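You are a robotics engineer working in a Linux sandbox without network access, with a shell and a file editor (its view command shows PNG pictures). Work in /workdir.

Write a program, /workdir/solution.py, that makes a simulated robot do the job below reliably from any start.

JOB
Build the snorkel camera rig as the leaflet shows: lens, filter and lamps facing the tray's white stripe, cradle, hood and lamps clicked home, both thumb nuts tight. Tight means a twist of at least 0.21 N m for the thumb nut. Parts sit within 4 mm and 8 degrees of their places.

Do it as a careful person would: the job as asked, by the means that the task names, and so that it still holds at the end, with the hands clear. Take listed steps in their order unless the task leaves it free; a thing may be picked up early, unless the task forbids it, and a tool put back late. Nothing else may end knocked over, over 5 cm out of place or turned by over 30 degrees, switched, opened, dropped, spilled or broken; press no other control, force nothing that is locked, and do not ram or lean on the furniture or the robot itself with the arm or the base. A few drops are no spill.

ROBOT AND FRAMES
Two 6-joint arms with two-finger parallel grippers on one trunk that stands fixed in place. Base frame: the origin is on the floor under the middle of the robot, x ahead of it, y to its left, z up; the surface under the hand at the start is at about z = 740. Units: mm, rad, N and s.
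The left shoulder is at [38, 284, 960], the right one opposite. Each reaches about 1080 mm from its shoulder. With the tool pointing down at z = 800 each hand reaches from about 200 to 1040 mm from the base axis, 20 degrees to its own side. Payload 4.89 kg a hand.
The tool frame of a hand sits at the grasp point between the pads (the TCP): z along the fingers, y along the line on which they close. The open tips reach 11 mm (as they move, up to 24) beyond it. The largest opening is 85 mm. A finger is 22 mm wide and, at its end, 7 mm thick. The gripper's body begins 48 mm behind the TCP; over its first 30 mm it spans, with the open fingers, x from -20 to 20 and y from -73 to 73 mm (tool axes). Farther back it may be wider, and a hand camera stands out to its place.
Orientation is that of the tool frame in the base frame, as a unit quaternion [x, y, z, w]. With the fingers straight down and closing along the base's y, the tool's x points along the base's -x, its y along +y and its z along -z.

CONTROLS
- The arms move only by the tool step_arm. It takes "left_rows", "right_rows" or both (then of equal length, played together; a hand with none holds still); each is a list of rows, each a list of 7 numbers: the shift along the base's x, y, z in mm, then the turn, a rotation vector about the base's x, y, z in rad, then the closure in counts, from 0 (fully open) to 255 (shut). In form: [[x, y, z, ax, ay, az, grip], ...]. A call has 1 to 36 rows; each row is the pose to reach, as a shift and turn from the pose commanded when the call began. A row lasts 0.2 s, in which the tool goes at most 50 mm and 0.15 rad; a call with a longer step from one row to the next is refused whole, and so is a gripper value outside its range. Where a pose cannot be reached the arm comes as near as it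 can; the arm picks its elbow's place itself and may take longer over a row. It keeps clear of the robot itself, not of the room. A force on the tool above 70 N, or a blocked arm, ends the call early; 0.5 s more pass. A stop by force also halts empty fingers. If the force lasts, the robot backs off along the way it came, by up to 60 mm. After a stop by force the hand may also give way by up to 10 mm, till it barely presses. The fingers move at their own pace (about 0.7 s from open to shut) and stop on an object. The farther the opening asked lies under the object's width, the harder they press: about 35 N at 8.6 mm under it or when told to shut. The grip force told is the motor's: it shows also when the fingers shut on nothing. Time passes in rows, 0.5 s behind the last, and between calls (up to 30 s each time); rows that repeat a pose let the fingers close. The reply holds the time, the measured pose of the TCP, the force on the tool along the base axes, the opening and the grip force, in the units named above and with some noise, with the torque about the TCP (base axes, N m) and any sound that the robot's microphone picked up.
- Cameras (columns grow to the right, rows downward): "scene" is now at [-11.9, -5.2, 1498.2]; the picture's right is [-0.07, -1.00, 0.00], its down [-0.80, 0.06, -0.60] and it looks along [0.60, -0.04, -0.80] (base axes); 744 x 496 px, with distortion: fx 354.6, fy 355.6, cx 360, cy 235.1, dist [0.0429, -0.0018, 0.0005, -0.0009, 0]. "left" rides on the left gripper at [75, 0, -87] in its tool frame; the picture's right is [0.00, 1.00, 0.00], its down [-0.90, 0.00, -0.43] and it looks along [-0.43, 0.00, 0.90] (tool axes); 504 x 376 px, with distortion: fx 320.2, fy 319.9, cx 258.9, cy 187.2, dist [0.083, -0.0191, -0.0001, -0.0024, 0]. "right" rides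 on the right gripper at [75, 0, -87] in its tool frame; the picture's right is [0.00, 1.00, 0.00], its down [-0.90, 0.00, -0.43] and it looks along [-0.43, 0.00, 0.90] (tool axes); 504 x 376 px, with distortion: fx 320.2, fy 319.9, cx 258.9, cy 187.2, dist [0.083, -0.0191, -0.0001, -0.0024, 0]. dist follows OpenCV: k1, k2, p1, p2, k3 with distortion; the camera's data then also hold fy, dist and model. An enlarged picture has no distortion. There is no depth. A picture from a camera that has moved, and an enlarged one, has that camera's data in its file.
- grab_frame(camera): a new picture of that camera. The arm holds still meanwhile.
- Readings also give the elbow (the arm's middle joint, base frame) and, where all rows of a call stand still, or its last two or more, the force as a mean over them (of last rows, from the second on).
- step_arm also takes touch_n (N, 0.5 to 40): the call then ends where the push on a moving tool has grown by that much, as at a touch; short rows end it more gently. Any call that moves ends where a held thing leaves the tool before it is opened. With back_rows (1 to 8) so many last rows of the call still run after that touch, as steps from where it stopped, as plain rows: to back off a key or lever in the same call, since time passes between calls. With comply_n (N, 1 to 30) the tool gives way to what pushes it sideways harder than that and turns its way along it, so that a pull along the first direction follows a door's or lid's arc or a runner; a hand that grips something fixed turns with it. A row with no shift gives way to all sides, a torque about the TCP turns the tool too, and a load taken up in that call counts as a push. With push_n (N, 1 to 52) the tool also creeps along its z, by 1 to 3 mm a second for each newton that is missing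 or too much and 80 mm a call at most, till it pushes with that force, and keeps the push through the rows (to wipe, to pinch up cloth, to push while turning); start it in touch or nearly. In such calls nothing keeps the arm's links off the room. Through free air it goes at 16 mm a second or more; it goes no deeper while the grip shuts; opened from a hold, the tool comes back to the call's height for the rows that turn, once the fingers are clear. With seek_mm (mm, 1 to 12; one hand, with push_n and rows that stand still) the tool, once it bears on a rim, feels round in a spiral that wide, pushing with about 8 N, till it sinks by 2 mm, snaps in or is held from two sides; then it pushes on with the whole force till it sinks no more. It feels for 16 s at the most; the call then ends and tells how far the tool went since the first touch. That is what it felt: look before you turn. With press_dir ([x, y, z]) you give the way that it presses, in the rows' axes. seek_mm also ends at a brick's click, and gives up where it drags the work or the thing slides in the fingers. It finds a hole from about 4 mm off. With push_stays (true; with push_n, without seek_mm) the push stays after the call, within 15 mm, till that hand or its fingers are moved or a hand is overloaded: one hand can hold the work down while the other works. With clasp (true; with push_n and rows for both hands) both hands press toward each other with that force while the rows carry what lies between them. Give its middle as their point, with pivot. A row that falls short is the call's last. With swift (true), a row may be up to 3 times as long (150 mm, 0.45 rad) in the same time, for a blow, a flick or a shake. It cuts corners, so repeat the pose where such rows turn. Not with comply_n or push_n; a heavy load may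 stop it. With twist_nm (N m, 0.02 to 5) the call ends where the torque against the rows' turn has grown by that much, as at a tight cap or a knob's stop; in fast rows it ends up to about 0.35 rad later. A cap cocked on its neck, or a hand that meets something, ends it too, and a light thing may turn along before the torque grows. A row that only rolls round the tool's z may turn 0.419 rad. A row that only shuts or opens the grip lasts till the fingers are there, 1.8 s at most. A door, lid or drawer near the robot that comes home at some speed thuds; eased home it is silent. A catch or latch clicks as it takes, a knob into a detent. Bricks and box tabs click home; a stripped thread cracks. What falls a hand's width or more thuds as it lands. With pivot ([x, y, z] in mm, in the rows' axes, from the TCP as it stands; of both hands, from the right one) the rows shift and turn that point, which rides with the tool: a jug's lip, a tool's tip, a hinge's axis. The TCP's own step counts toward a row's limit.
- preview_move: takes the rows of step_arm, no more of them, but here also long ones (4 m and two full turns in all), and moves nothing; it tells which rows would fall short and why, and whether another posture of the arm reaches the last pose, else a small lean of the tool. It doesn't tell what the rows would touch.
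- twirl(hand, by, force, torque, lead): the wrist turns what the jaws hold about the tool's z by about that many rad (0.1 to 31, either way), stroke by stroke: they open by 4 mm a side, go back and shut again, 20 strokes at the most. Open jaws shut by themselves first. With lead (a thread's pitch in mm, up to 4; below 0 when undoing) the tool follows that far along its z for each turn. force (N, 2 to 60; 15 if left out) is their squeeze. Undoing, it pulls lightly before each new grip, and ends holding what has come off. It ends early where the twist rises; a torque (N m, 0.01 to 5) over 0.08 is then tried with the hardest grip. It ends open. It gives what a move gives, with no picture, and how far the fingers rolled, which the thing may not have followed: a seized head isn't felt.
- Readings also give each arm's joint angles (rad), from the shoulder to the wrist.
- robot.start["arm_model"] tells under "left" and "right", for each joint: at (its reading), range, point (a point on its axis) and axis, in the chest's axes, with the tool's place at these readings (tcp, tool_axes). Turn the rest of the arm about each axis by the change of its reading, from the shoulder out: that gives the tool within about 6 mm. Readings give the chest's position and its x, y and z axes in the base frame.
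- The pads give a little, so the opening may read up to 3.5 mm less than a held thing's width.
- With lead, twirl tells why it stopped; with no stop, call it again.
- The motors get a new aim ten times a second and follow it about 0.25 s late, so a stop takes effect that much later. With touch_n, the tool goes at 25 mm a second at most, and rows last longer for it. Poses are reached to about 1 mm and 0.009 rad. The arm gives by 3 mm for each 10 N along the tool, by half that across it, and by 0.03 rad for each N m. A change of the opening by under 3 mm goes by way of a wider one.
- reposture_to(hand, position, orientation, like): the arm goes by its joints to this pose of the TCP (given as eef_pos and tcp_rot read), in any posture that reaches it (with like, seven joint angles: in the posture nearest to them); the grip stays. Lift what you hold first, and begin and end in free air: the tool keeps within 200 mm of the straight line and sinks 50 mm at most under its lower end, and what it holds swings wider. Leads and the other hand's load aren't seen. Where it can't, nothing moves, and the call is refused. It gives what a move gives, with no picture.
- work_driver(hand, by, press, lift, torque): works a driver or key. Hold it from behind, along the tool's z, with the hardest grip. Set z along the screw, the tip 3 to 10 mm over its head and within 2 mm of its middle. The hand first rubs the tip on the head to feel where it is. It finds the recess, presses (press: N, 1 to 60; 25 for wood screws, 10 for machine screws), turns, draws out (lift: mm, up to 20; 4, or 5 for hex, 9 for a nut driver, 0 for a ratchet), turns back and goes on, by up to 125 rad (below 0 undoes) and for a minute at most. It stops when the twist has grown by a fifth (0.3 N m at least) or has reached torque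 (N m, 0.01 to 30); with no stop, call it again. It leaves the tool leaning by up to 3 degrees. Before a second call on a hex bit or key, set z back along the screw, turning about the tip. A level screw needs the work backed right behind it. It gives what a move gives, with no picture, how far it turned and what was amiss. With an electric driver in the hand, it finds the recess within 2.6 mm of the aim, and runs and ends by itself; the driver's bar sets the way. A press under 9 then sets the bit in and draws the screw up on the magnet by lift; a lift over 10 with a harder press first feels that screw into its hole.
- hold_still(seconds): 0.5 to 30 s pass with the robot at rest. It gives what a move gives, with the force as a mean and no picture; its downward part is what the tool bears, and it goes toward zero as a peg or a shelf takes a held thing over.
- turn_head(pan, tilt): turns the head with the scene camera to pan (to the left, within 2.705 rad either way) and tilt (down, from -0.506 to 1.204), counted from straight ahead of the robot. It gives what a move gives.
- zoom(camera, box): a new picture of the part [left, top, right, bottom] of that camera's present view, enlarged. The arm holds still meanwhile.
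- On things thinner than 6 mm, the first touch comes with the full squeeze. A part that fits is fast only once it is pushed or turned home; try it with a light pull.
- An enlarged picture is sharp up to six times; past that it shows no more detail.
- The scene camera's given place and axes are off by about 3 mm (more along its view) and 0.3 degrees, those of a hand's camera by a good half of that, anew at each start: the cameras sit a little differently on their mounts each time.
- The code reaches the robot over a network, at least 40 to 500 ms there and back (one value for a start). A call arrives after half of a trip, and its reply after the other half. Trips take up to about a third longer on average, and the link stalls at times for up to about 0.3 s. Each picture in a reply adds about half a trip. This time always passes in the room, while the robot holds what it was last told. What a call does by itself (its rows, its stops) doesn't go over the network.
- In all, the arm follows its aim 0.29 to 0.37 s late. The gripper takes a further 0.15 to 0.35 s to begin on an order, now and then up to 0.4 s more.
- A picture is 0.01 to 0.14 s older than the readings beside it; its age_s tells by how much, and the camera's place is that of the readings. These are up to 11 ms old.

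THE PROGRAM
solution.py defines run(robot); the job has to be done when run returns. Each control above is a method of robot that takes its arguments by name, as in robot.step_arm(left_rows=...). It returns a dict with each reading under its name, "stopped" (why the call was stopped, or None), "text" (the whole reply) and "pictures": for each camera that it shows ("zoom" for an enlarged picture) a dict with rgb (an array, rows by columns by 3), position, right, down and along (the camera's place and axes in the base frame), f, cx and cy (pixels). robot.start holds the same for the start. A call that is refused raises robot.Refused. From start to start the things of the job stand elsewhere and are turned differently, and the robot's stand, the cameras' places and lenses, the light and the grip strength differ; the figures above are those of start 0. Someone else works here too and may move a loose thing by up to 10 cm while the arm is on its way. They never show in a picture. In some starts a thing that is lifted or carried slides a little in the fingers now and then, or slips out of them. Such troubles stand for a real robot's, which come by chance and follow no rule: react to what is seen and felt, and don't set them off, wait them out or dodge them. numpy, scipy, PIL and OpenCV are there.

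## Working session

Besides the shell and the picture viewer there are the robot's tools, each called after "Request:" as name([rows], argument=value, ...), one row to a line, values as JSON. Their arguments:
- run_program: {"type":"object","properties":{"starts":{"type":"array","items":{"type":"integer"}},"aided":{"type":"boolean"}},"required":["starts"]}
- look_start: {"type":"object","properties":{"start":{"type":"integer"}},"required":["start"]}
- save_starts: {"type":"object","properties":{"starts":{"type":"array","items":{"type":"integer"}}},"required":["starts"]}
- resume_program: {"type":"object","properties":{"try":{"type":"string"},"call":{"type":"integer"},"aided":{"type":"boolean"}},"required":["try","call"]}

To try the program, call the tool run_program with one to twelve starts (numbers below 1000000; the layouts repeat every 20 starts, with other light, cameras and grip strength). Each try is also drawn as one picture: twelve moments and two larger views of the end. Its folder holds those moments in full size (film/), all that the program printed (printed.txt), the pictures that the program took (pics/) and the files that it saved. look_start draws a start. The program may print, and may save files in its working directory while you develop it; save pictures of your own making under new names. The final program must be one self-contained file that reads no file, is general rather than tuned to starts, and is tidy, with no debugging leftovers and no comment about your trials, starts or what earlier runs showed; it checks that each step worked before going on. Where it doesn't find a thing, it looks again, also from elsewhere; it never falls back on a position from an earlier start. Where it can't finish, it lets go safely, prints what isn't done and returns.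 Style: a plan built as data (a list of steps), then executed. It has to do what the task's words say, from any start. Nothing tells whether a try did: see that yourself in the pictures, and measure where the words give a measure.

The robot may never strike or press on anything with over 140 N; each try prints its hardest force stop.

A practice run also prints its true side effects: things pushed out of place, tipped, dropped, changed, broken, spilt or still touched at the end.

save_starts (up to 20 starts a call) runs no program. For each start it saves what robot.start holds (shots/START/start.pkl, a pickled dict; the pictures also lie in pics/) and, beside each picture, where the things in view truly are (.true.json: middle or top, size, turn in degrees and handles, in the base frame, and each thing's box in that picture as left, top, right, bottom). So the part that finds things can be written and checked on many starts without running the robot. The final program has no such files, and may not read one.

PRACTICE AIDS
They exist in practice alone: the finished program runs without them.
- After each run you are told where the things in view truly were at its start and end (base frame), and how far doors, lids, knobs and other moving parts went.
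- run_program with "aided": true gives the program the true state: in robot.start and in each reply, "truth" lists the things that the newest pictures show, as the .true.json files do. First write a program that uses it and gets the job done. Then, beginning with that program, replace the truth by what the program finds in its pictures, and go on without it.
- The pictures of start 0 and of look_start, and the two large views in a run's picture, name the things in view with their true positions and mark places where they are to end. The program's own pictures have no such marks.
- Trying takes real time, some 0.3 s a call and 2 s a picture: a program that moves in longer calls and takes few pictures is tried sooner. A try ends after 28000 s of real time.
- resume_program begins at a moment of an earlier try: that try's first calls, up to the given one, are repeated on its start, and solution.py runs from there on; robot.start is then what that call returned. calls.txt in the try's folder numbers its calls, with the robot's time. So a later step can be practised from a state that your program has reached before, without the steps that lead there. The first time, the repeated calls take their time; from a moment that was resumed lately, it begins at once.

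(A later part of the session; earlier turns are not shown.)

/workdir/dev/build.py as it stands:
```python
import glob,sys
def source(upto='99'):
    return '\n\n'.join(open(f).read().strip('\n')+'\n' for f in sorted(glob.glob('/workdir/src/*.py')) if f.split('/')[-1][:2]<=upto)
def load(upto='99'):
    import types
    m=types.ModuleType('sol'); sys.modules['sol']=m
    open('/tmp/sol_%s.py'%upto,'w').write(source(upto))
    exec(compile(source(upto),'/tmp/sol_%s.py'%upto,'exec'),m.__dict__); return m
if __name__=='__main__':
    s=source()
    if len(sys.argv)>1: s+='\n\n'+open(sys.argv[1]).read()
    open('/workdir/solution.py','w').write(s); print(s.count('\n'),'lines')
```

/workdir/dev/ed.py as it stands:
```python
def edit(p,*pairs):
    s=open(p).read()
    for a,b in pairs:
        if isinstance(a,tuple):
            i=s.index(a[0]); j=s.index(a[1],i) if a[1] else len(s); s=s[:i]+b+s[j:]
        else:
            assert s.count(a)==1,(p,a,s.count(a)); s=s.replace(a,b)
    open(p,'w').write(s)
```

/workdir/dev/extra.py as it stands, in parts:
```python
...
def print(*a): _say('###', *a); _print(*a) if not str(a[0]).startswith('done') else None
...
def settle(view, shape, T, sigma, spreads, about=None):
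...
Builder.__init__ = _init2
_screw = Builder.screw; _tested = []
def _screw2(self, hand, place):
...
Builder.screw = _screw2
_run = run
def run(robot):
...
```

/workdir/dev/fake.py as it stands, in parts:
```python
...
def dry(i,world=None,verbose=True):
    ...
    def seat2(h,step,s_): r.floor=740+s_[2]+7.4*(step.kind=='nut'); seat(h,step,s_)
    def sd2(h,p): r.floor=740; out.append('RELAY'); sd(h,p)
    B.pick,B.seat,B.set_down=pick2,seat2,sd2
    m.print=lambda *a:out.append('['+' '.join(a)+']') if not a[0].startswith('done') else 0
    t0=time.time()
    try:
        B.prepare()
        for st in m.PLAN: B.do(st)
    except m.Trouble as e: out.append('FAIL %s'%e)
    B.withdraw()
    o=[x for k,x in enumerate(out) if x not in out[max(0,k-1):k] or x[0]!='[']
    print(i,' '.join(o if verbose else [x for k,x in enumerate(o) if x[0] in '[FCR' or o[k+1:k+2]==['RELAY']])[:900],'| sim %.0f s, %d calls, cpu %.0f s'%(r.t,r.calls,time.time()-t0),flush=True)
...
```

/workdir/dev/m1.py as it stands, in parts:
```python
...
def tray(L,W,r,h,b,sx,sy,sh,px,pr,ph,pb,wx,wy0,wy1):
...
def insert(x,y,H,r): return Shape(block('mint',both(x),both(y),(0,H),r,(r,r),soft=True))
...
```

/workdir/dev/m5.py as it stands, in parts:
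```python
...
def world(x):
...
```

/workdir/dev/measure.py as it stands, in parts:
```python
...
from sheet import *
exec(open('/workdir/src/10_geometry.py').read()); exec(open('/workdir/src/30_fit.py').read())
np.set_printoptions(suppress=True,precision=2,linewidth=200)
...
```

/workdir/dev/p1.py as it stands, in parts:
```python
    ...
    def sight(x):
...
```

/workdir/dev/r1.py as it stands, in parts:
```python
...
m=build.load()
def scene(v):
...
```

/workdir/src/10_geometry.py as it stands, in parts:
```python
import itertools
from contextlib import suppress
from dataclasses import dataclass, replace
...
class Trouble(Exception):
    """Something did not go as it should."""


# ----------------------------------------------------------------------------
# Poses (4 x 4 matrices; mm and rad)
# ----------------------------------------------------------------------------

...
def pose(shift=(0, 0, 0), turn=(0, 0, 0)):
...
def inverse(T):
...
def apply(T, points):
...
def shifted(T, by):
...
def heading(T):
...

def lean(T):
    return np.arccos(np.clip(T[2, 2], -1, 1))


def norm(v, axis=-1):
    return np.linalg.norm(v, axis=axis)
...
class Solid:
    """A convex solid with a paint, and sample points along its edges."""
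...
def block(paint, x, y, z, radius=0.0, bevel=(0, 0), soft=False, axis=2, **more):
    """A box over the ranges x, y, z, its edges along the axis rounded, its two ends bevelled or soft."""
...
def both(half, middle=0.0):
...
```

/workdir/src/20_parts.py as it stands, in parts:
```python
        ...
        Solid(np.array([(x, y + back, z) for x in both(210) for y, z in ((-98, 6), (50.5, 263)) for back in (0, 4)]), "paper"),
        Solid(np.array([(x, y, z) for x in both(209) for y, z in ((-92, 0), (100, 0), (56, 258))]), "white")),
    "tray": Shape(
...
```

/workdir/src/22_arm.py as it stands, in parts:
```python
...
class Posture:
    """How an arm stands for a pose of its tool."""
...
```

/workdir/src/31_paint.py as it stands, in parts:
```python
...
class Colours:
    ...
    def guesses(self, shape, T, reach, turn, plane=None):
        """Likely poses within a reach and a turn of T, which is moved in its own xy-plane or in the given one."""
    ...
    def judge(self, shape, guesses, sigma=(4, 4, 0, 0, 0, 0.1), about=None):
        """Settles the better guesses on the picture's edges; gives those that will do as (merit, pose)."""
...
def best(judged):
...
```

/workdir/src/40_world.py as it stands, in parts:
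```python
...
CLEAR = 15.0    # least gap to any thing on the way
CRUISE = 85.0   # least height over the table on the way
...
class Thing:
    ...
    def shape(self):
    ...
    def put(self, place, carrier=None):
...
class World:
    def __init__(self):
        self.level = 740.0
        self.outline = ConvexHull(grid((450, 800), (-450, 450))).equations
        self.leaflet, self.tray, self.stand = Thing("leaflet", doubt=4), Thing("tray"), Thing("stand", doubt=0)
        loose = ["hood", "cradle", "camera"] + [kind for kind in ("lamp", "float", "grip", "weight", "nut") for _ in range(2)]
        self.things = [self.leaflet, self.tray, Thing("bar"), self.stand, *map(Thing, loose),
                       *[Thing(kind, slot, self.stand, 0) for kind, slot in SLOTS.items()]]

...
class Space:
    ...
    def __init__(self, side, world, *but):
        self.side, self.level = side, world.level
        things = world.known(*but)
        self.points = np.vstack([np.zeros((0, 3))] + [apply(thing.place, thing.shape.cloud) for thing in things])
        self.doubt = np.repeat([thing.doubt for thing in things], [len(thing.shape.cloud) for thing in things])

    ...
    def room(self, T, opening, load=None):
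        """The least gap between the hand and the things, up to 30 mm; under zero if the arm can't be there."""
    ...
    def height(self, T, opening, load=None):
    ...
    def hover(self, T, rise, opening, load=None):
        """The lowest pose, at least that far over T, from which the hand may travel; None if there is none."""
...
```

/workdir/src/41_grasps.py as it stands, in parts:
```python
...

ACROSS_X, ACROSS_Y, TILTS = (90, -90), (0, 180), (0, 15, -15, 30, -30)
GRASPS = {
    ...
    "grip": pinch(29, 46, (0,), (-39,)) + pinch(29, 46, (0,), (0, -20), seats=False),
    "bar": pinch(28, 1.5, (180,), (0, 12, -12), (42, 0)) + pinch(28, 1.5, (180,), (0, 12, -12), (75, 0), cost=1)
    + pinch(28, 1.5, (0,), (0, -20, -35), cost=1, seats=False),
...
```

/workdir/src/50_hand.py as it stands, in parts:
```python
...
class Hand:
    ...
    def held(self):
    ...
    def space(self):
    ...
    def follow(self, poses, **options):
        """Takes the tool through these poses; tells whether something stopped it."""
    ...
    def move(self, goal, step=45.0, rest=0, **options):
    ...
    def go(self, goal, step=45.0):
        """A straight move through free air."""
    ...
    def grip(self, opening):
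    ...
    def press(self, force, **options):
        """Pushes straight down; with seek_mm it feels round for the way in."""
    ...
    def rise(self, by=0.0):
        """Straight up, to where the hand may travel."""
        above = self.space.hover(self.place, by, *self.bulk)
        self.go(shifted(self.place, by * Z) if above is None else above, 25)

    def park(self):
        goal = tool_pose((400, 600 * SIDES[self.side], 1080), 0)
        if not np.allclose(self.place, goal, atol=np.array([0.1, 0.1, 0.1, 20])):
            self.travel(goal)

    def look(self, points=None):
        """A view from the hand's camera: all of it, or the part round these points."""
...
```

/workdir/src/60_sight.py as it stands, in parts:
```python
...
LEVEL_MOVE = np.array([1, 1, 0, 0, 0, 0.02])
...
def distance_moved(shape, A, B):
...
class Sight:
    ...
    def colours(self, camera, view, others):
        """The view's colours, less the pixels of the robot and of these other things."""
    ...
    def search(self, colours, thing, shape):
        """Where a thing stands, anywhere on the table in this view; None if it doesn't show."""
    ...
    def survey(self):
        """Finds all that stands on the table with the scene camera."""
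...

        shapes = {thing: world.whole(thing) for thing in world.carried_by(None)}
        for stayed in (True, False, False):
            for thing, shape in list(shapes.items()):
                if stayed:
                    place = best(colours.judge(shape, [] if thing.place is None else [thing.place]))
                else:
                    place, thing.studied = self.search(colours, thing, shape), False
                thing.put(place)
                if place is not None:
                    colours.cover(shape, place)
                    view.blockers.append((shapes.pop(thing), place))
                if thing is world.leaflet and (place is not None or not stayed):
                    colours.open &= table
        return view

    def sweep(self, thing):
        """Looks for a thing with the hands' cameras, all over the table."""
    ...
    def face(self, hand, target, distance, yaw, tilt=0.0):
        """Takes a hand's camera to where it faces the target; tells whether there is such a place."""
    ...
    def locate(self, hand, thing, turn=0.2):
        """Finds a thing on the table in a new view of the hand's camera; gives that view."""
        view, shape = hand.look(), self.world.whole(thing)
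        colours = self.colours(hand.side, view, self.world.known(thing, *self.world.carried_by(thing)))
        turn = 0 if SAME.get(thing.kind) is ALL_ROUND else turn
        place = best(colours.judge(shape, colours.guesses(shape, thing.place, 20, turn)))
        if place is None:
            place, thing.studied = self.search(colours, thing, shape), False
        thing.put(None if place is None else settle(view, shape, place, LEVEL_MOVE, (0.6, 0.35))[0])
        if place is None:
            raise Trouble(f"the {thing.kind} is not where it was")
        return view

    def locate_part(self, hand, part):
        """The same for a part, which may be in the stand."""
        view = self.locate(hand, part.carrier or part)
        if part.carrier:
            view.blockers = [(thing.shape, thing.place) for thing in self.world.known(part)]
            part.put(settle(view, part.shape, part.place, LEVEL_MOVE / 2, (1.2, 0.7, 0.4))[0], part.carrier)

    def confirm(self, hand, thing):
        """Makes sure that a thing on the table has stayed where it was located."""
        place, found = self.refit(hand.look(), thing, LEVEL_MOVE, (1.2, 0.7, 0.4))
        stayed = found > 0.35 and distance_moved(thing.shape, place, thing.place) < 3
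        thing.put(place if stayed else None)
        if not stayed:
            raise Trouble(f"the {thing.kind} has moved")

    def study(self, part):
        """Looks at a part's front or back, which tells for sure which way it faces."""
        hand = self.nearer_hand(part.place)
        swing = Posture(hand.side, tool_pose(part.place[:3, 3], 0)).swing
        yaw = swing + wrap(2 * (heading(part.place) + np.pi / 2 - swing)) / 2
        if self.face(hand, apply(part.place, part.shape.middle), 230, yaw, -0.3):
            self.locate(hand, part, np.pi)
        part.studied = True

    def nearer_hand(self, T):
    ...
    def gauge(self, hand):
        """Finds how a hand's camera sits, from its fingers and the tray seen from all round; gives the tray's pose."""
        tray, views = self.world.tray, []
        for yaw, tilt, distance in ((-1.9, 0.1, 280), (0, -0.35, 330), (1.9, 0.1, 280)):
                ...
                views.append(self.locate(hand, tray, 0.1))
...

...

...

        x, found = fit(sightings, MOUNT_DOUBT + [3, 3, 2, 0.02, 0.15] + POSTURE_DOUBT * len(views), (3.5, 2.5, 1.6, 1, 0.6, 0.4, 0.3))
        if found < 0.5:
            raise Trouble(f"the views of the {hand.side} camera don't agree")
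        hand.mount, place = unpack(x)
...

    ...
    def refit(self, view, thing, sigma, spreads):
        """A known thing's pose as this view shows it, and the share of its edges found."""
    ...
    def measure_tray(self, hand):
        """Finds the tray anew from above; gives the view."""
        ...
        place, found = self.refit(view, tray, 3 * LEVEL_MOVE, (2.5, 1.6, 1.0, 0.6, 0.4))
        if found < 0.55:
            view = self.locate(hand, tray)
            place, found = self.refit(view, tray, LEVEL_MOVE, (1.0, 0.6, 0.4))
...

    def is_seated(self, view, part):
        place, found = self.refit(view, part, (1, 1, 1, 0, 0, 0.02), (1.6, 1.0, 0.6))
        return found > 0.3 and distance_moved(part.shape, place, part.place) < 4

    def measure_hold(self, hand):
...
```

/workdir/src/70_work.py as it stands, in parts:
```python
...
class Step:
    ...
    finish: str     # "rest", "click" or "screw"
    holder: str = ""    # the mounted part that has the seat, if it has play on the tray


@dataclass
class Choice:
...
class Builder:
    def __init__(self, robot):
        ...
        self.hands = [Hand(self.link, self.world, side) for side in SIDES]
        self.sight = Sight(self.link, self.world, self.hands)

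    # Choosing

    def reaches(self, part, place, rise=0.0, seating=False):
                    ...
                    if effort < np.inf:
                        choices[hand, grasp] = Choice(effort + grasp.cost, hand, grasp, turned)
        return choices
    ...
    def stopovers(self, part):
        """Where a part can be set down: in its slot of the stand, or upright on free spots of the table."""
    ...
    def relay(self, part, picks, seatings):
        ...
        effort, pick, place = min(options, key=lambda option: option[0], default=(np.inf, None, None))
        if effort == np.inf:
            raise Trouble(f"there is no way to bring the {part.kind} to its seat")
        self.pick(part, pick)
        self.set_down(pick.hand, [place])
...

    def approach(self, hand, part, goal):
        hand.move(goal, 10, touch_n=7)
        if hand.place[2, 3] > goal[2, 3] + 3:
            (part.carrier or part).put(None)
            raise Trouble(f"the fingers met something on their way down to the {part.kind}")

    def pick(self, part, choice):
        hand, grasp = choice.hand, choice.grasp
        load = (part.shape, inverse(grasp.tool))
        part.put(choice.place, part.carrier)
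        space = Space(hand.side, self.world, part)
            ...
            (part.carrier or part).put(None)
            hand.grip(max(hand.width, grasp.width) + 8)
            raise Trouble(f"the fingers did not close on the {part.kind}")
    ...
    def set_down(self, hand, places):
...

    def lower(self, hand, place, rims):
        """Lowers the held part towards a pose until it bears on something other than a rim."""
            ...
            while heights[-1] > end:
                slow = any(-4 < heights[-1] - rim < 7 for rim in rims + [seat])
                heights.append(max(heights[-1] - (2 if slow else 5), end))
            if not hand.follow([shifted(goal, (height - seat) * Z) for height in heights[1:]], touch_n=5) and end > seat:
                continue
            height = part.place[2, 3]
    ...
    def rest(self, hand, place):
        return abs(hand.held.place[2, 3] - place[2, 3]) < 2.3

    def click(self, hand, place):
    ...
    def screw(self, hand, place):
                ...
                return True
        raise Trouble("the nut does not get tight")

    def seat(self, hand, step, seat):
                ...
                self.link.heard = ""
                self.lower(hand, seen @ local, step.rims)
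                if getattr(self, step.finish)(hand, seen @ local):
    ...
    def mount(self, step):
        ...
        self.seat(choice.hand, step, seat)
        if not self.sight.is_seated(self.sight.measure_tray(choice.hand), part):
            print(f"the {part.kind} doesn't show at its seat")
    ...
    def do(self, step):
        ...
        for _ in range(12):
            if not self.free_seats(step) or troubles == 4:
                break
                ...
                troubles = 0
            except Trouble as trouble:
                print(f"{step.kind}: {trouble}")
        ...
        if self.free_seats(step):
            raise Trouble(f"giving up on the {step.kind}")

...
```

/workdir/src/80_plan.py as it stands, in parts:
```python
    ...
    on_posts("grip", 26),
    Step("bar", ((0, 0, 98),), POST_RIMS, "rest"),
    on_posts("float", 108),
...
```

View /workdir/pics/q5.png

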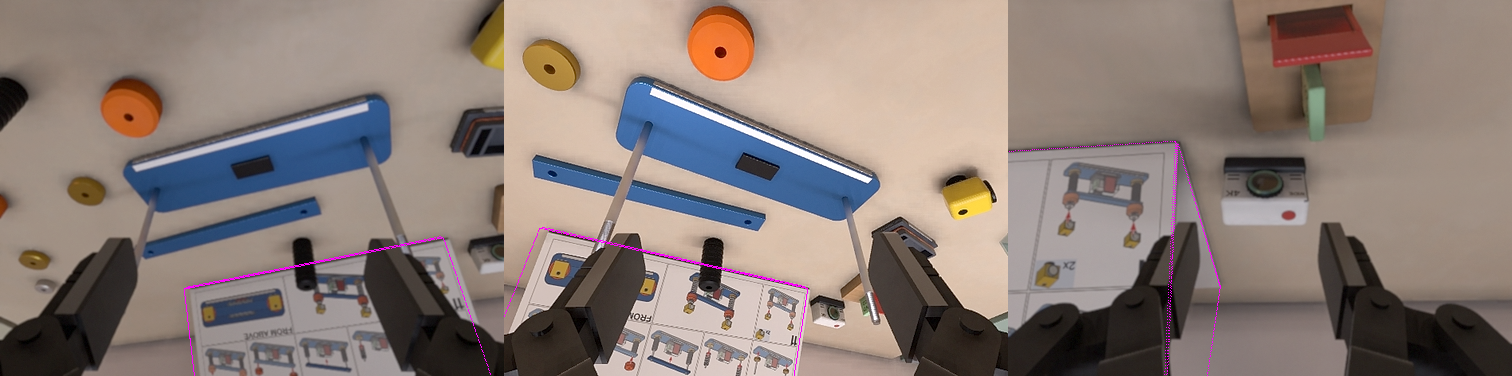

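```bash
cd /workdir && export OMP_NUM_THREADS=1 OPENBLAS_NUM_THREADS=1 && python - <<'EOF'
import sys; sys.path.insert(0,'dev')
from ed import edit
edit('src/20_parts.py',("""        Solid(np.array([(x, y, z) for x in both(209) for y, z in ((-92, 0), (100, 0), (56, 258))]), "white")),""",
"""        Solid(np.array([(x, y, z) for x in both(150) for y, z in ((-92, 0), (100, 0), (40, 220))]), "dark"),
        block("white", both(209), (-92, 100), (0, 4))),"""))
edit('src/40_world.py',
("""        self.level = 740.0
""","""        self.level = 740.0
        self.caution = 1.0      # the share of each thing's doubt that is kept clear
"""),
("self.doubt = np.repeat(","self.doubt = world.caution * np.repeat("))
edit('src/41_grasps.py',("(0, 15, -15, 30, -30)","(0, 15, -15, 30, -30, -39)"),
("(0, 12, -12), (42, 0))","(0, 12, -12), (50, 0))"))
edit('src/50_hand.py',
(("        above = self.space.hover(self.place, by","    def park"),"""        space, goal = self.space, shifted(self.place, by * Z)
        while ((space.height(goal, *self.bulk) < CRUISE or space.room(goal, *self.bulk) < CLEAR)
               and Posture(self.side, shifted(goal, 10 * Z)).spare > 0):
            goal = shifted(goal, 10 * Z)
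        self.go(goal, 25)

"""))
edit('src/60_sight.py',
(("        place = best(colours.judge(shape, colours.guesses(shape, thing.place, 20, turn)))","    def locate_part"),
"""        place = best(colours.judge(shape, [thing.place]) + colours.judge(shape, colours.guesses(shape, thing.place, 20, turn)))
        if place is None:
            place, thing.studied = self.search(colours, thing, shape), False
        if place is None:
            raise Trouble(f"the {thing.kind} is not where it was")
        thing.put(settle(view, shape, place, LEVEL_MOVE, (0.6, 0.35))[0])
        return view

"""),
(("        stayed = found > 0.35 and","    def study"),"""        if found < 0.35 or distance_moved(thing.shape, place, thing.place) > 3:
            raise Trouble(f"the {thing.kind} has moved")
        thing.put(place)

"""),
("""                thing.put(place)
                if place is not None:
                    colours.cover""","""                thing.put(place)
                if place is not None:
                    colours.cover"""),
("if found < 0.5:\n            raise Trouble(f\"the views","if found < 0.35:\n            raise Trouble(f\"the views"),
("        if found < 0.55:\n","        if found < 0.5:\n"),
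("""    def is_seated(self, view, part):
        place, found = self.refit(view, part, (1, 1, 1, 0, 0, 0.02), (1.6, 1.0, 0.6))
        return found > 0.3 and distance_moved(part.shape, place, part.place) < 4
""","""    def shows(self, view, part):
        place, found = self.refit(view, part, (1, 1, 1, 0, 0, 0.02), (1.6, 1.0, 0.6))
        return found > 0.3 and distance_moved(part.shape, place, part.place) < 4

    def is_seated(self, hand, part):
        \"\"\"Whether a part shows at its place on the tray, from above or else from nearer by.\"\"\"
        if self.shows(self.measure_tray(hand), part):
            return True
        for turn in (0, np.pi):
            yaw = heading(part.place) + np.pi / 2 + turn
            if self.face(hand, apply(part.place, part.shape.middle), 220, yaw, -0.1) and self.shows(hand.look(), part):
                return True
        return False
"""))
edit('src/70_work.py',
("""has play on the tray
""","""has play on the tray
    wiggle: float = 0.0     # the turn to and fro that helps a long part's far end over a rim
"""),
("""self.world, self.hands)

    # Choosing""","""self.world, self.hands)
        self.attempts = Counter()   # how often each hand and grasp were used in vain

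    # Choosing"""),
("Choice(effort + grasp.cost, hand","Choice(effort + grasp.cost + max(self.attempts[hand, grasp] - 1, 0), hand"),
("""        if effort == np.inf:
            raise Trouble(f"there is no way""","""        if effort == np.inf:
            self.world.caution = max(self.world.caution - 1, -1)
            raise Trouble(f"there is no way"""),
("""    def approach(self, hand, part, goal):
        hand.move(goal, 10, touch_n=7)
        if hand.place[2, 3] > goal[2, 3] + 3:
            (part.carrier or part).put(None)
""","""    def approach(self, hand, part, goal):
        hand.move(goal, 10, touch_n=7)
        if hand.place[2, 3] > goal[2, 3] + 3:
"""),
("""        load = (part.shape, inverse(grasp.tool))
        part.put(choice""","""        self.attempts[hand, grasp] += 1
        load = (part.shape, inverse(grasp.tool))
        part.put(choice"""),
("""            (part.carrier or part).put(None)
            hand.grip(max(""","""            hand.grip(max("""),
("def lower(self, hand, place, rims):","def lower(self, hand, place, rims, wiggle=0.0):"),
("""            if not hand.follow([shifted(goal, (height - seat) * Z) for height in heights[1:]], touch_n=5) and end > seat:
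""","""            turns = [wiggle * (-1) ** k * any(-8 < height - rim < 0 for rim in rims[1:]) for k, height in enumerate(heights)]
            poses = [shifted(goal, (height - seat) * Z) @ pose(turn=turn * Z) for height, turn in zip(heights, turns)]
            if not hand.follow(poses[1:], touch_n=5) and end > seat:
"""),
("slow = any(-4 < heights[-1] - rim < 7","slow = any(-8 < heights[-1] - rim < 7"),
("""        return abs(hand.held.place[2, 3] - place[2, 3]) < 2.3
""","""        if 2 < hand.held.place[2, 3] - place[2, 3] < 7:
            hand.press(8)
        return abs(hand.held.place[2, 3] - place[2, 3]) < 3.2
"""),
("""        raise Trouble("the nut does not get tight")""","""        raise Stuck("a nut does not get tight")"""),
("seen @ local, step.rims)","seen @ local, step.rims, step.wiggle)"),
(("        if not self.sight.is_seated(","    def do("),"""        if not self.sight.is_seated(choice.hand, part):
            part.put(None)
            raise Trouble(f"the {part.kind} doesn't show at its seat")
        self.attempts.clear()
        self.world.caution = 1.0

    def recover(self):
        \"\"\"Gets the hands clear, finds everything anew and sets down what is held.\"\"\"
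        for hand in self.hands:
            hand.rise()
        self.sight.survey()
        if self.world.tray.place is None:
            self.sight.sweep(self.world.tray)
        for hand in self.hands:
            if hand.held:
                self.set_down(hand, self.stopovers(hand.held))
        self.sight.measure_tray(self.sight.nearer_hand(self.world.tray.place))

"""),
("troubles == 4","troubles == 5"),
("""raise Trouble(f"giving up on""","""raise Stuck(f"giving up on"""))
edit('src/10_geometry.py',("from contextlib","from collections import Counter\nfrom contextlib"),
('''as it should."""
''','''as it should."""


class Stuck(Exception):
    """The job can't be carried on."""
'''),
("""def lean(T):
    return np.arccos(np.clip(T[2, 2], -1, 1))


""",""))
edit('src/80_plan.py',('POST_RIMS, "rest"),','POST_RIMS, "rest", wiggle=0.012),'),("except Trouble as trouble:","except (Trouble, Stuck) as trouble:"))
edit('dev/extra.py',(("_screw = Builder.screw","_run = run"),""))
EOF
grep -n "lean(" src/*.py; python dev/p6.py "range(20)" again
```

```text
0  (899 -51 -92) | again 4s  22s
1  (975 45 -95) | again 3s  16s
2  (886 7 -89) | again 3s  18s
3  (928 -47 -91) | again 4s  13s
4  (1058 76 -87) | again 4s  17s
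5  (1001 4 -93) | again 3s  12s
6  (1005 -18 -91) | again 3s  11s
7  (964 38 -88) | again 3s  12s
8  (980 136 -88) | again 3s  12s
9  (911 61 -93) | again 3s  12s
10  (981 36 -92) | again 3s  11s
11  (999 43 -85) | again 3s  13s
12  (942 -180 -83) | again 3s  12s
13  (1010 -49 -93) | again 5s  21s
14  (906 78 -81) | again 5s  21s
15  (918 35 -89) | again 5s  24s
16  (938 -41 -90) | again 5s  21s
17  (1063 3 -89) | again 5s  22s
18  (878 -44 -87) tray D2 | again 4s  23s
19  (990 77 -90) | again 4s  19s
```

```bash
cd /workdir && export OMP_NUM_THREADS=1 OPENBLAS_NUM_THREADS=1 && python - <<'EOF'
import sys; sys.path.insert(0,'dev')
from ed import edit
edit('src/70_work.py',
(("            turns = [wiggle","            poses = ["),"""            turns = [sum(wiggle * np.sin(np.pi / 4 * np.clip(rim - height, 0, 8)) for rim in rims) for height in heights]
"""))
edit('src/80_plan.py',("wiggle=0.012","wiggle=0.018"))
edit('dev/fake.py',("except m.Trouble as e","except (m.Trouble,m.Stuck) as e"))
EOF
timeout 560 python dev/fake.py "[4,8,16,13,17]"
```

```text
4 cra:l0/2 cam:l-30/5 ins:l0/3 hoo:l0/1 fil:l0/2 wei:r-39/2 wei:l-39/3 gri:l-39/1 gri:l-39/1 bar:r0/2 flo:l0/1 flo:r0/1 nut:l0/2 nut:r0/2 lam:l0/1 lam:r0/1 | sim 914 s, 304 calls, cpu 101 s
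8 cra:l0/1 cam:l0/2 ins:l0/3 hoo:l0/2 fil:l0/2 wei:r-39/2 wei:l-39/2 gri:r-39/1 gri:r-39/1 bar:l0/2 flo:l0/1 flo:r0/1 nut:l0/4 nut:r0/4 lam:l0/1 lam:r0/2 | sim 936 s, 312 calls, cpu 97 s
16 cra:l0/2 cam:l0/2 ins:l0/3 hoo:l0/1 fil:l0/2 wei:r-39/2 wei:l-39/2 gri:r-39/1 gri:r-39/1 bar:l-12/3 flo:r0/1 flo:r0/1 nut:r0/2 nut:r0/2 lam:r0/1 lam:r0/1 | sim 927 s, 312 calls, cpu 102 s
13 cra:l0/2 cam:l0/2 ins:l0/3 hoo:l0/2 fil:l0/2 wei:r-39/2 wei:l-39/2 gri:r-39/1 gri:r-39/1 bar:l0/1 flo:l0/1 flo:r0/1 nut:r0/2 nut:l0/2 lam:l0/1 lam:r-15/5 RELAY lam:r0/1 | sim 951 s, 323 calls, cpu 137 s
17 cra:l0/2 cam:r0/3 ins:l0/3 hoo:l0/1 fil:l0/2 wei:l-39/2 wei:r-39/2 gri:r-39/1 gri:r-39/1 bar:l0/1 flo:r0/1 flo:r0/2 nut:r0/2 nut:r0/3 lam:l0/1 lam:r0/1 | sim 924 s, 309 calls, cpu 73 s
```

```bash
cd /workdir && export OMP_NUM_THREADS=1 OPENBLAS_NUM_THREADS=1 && ls runs | tail -5 && python dev/build.py dev/extra.py && python -c "
import ast;ast.parse(open('solution.py').read());print('ok')" && grep -n "wiggle" src/*.py
```

```text
024_start4
024_start5
024_start6
024_start7
024_start8
1729 lines
ok
src/70_work.py:17:    wiggle: float = 0.0     # the turn to and fro that helps a long part's far end over a rim
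src/70_work.py:165:    def lower(self, hand, place, rims, wiggle=0.0):
src/70_work.py:178:            turns = [sum(wiggle * np.sin(np.pi / 4 * np.clip(rim - height, 0, 8)) for rim in rims) for height in heights]
src/70_work.py:230:                self.lower(hand, seen @ local, step.rims, step.wiggle)
src/80_plan.py:18:    Step("bar", ((0, 0, 98),), POST_RIMS, "rest", wiggle=0.018),
```

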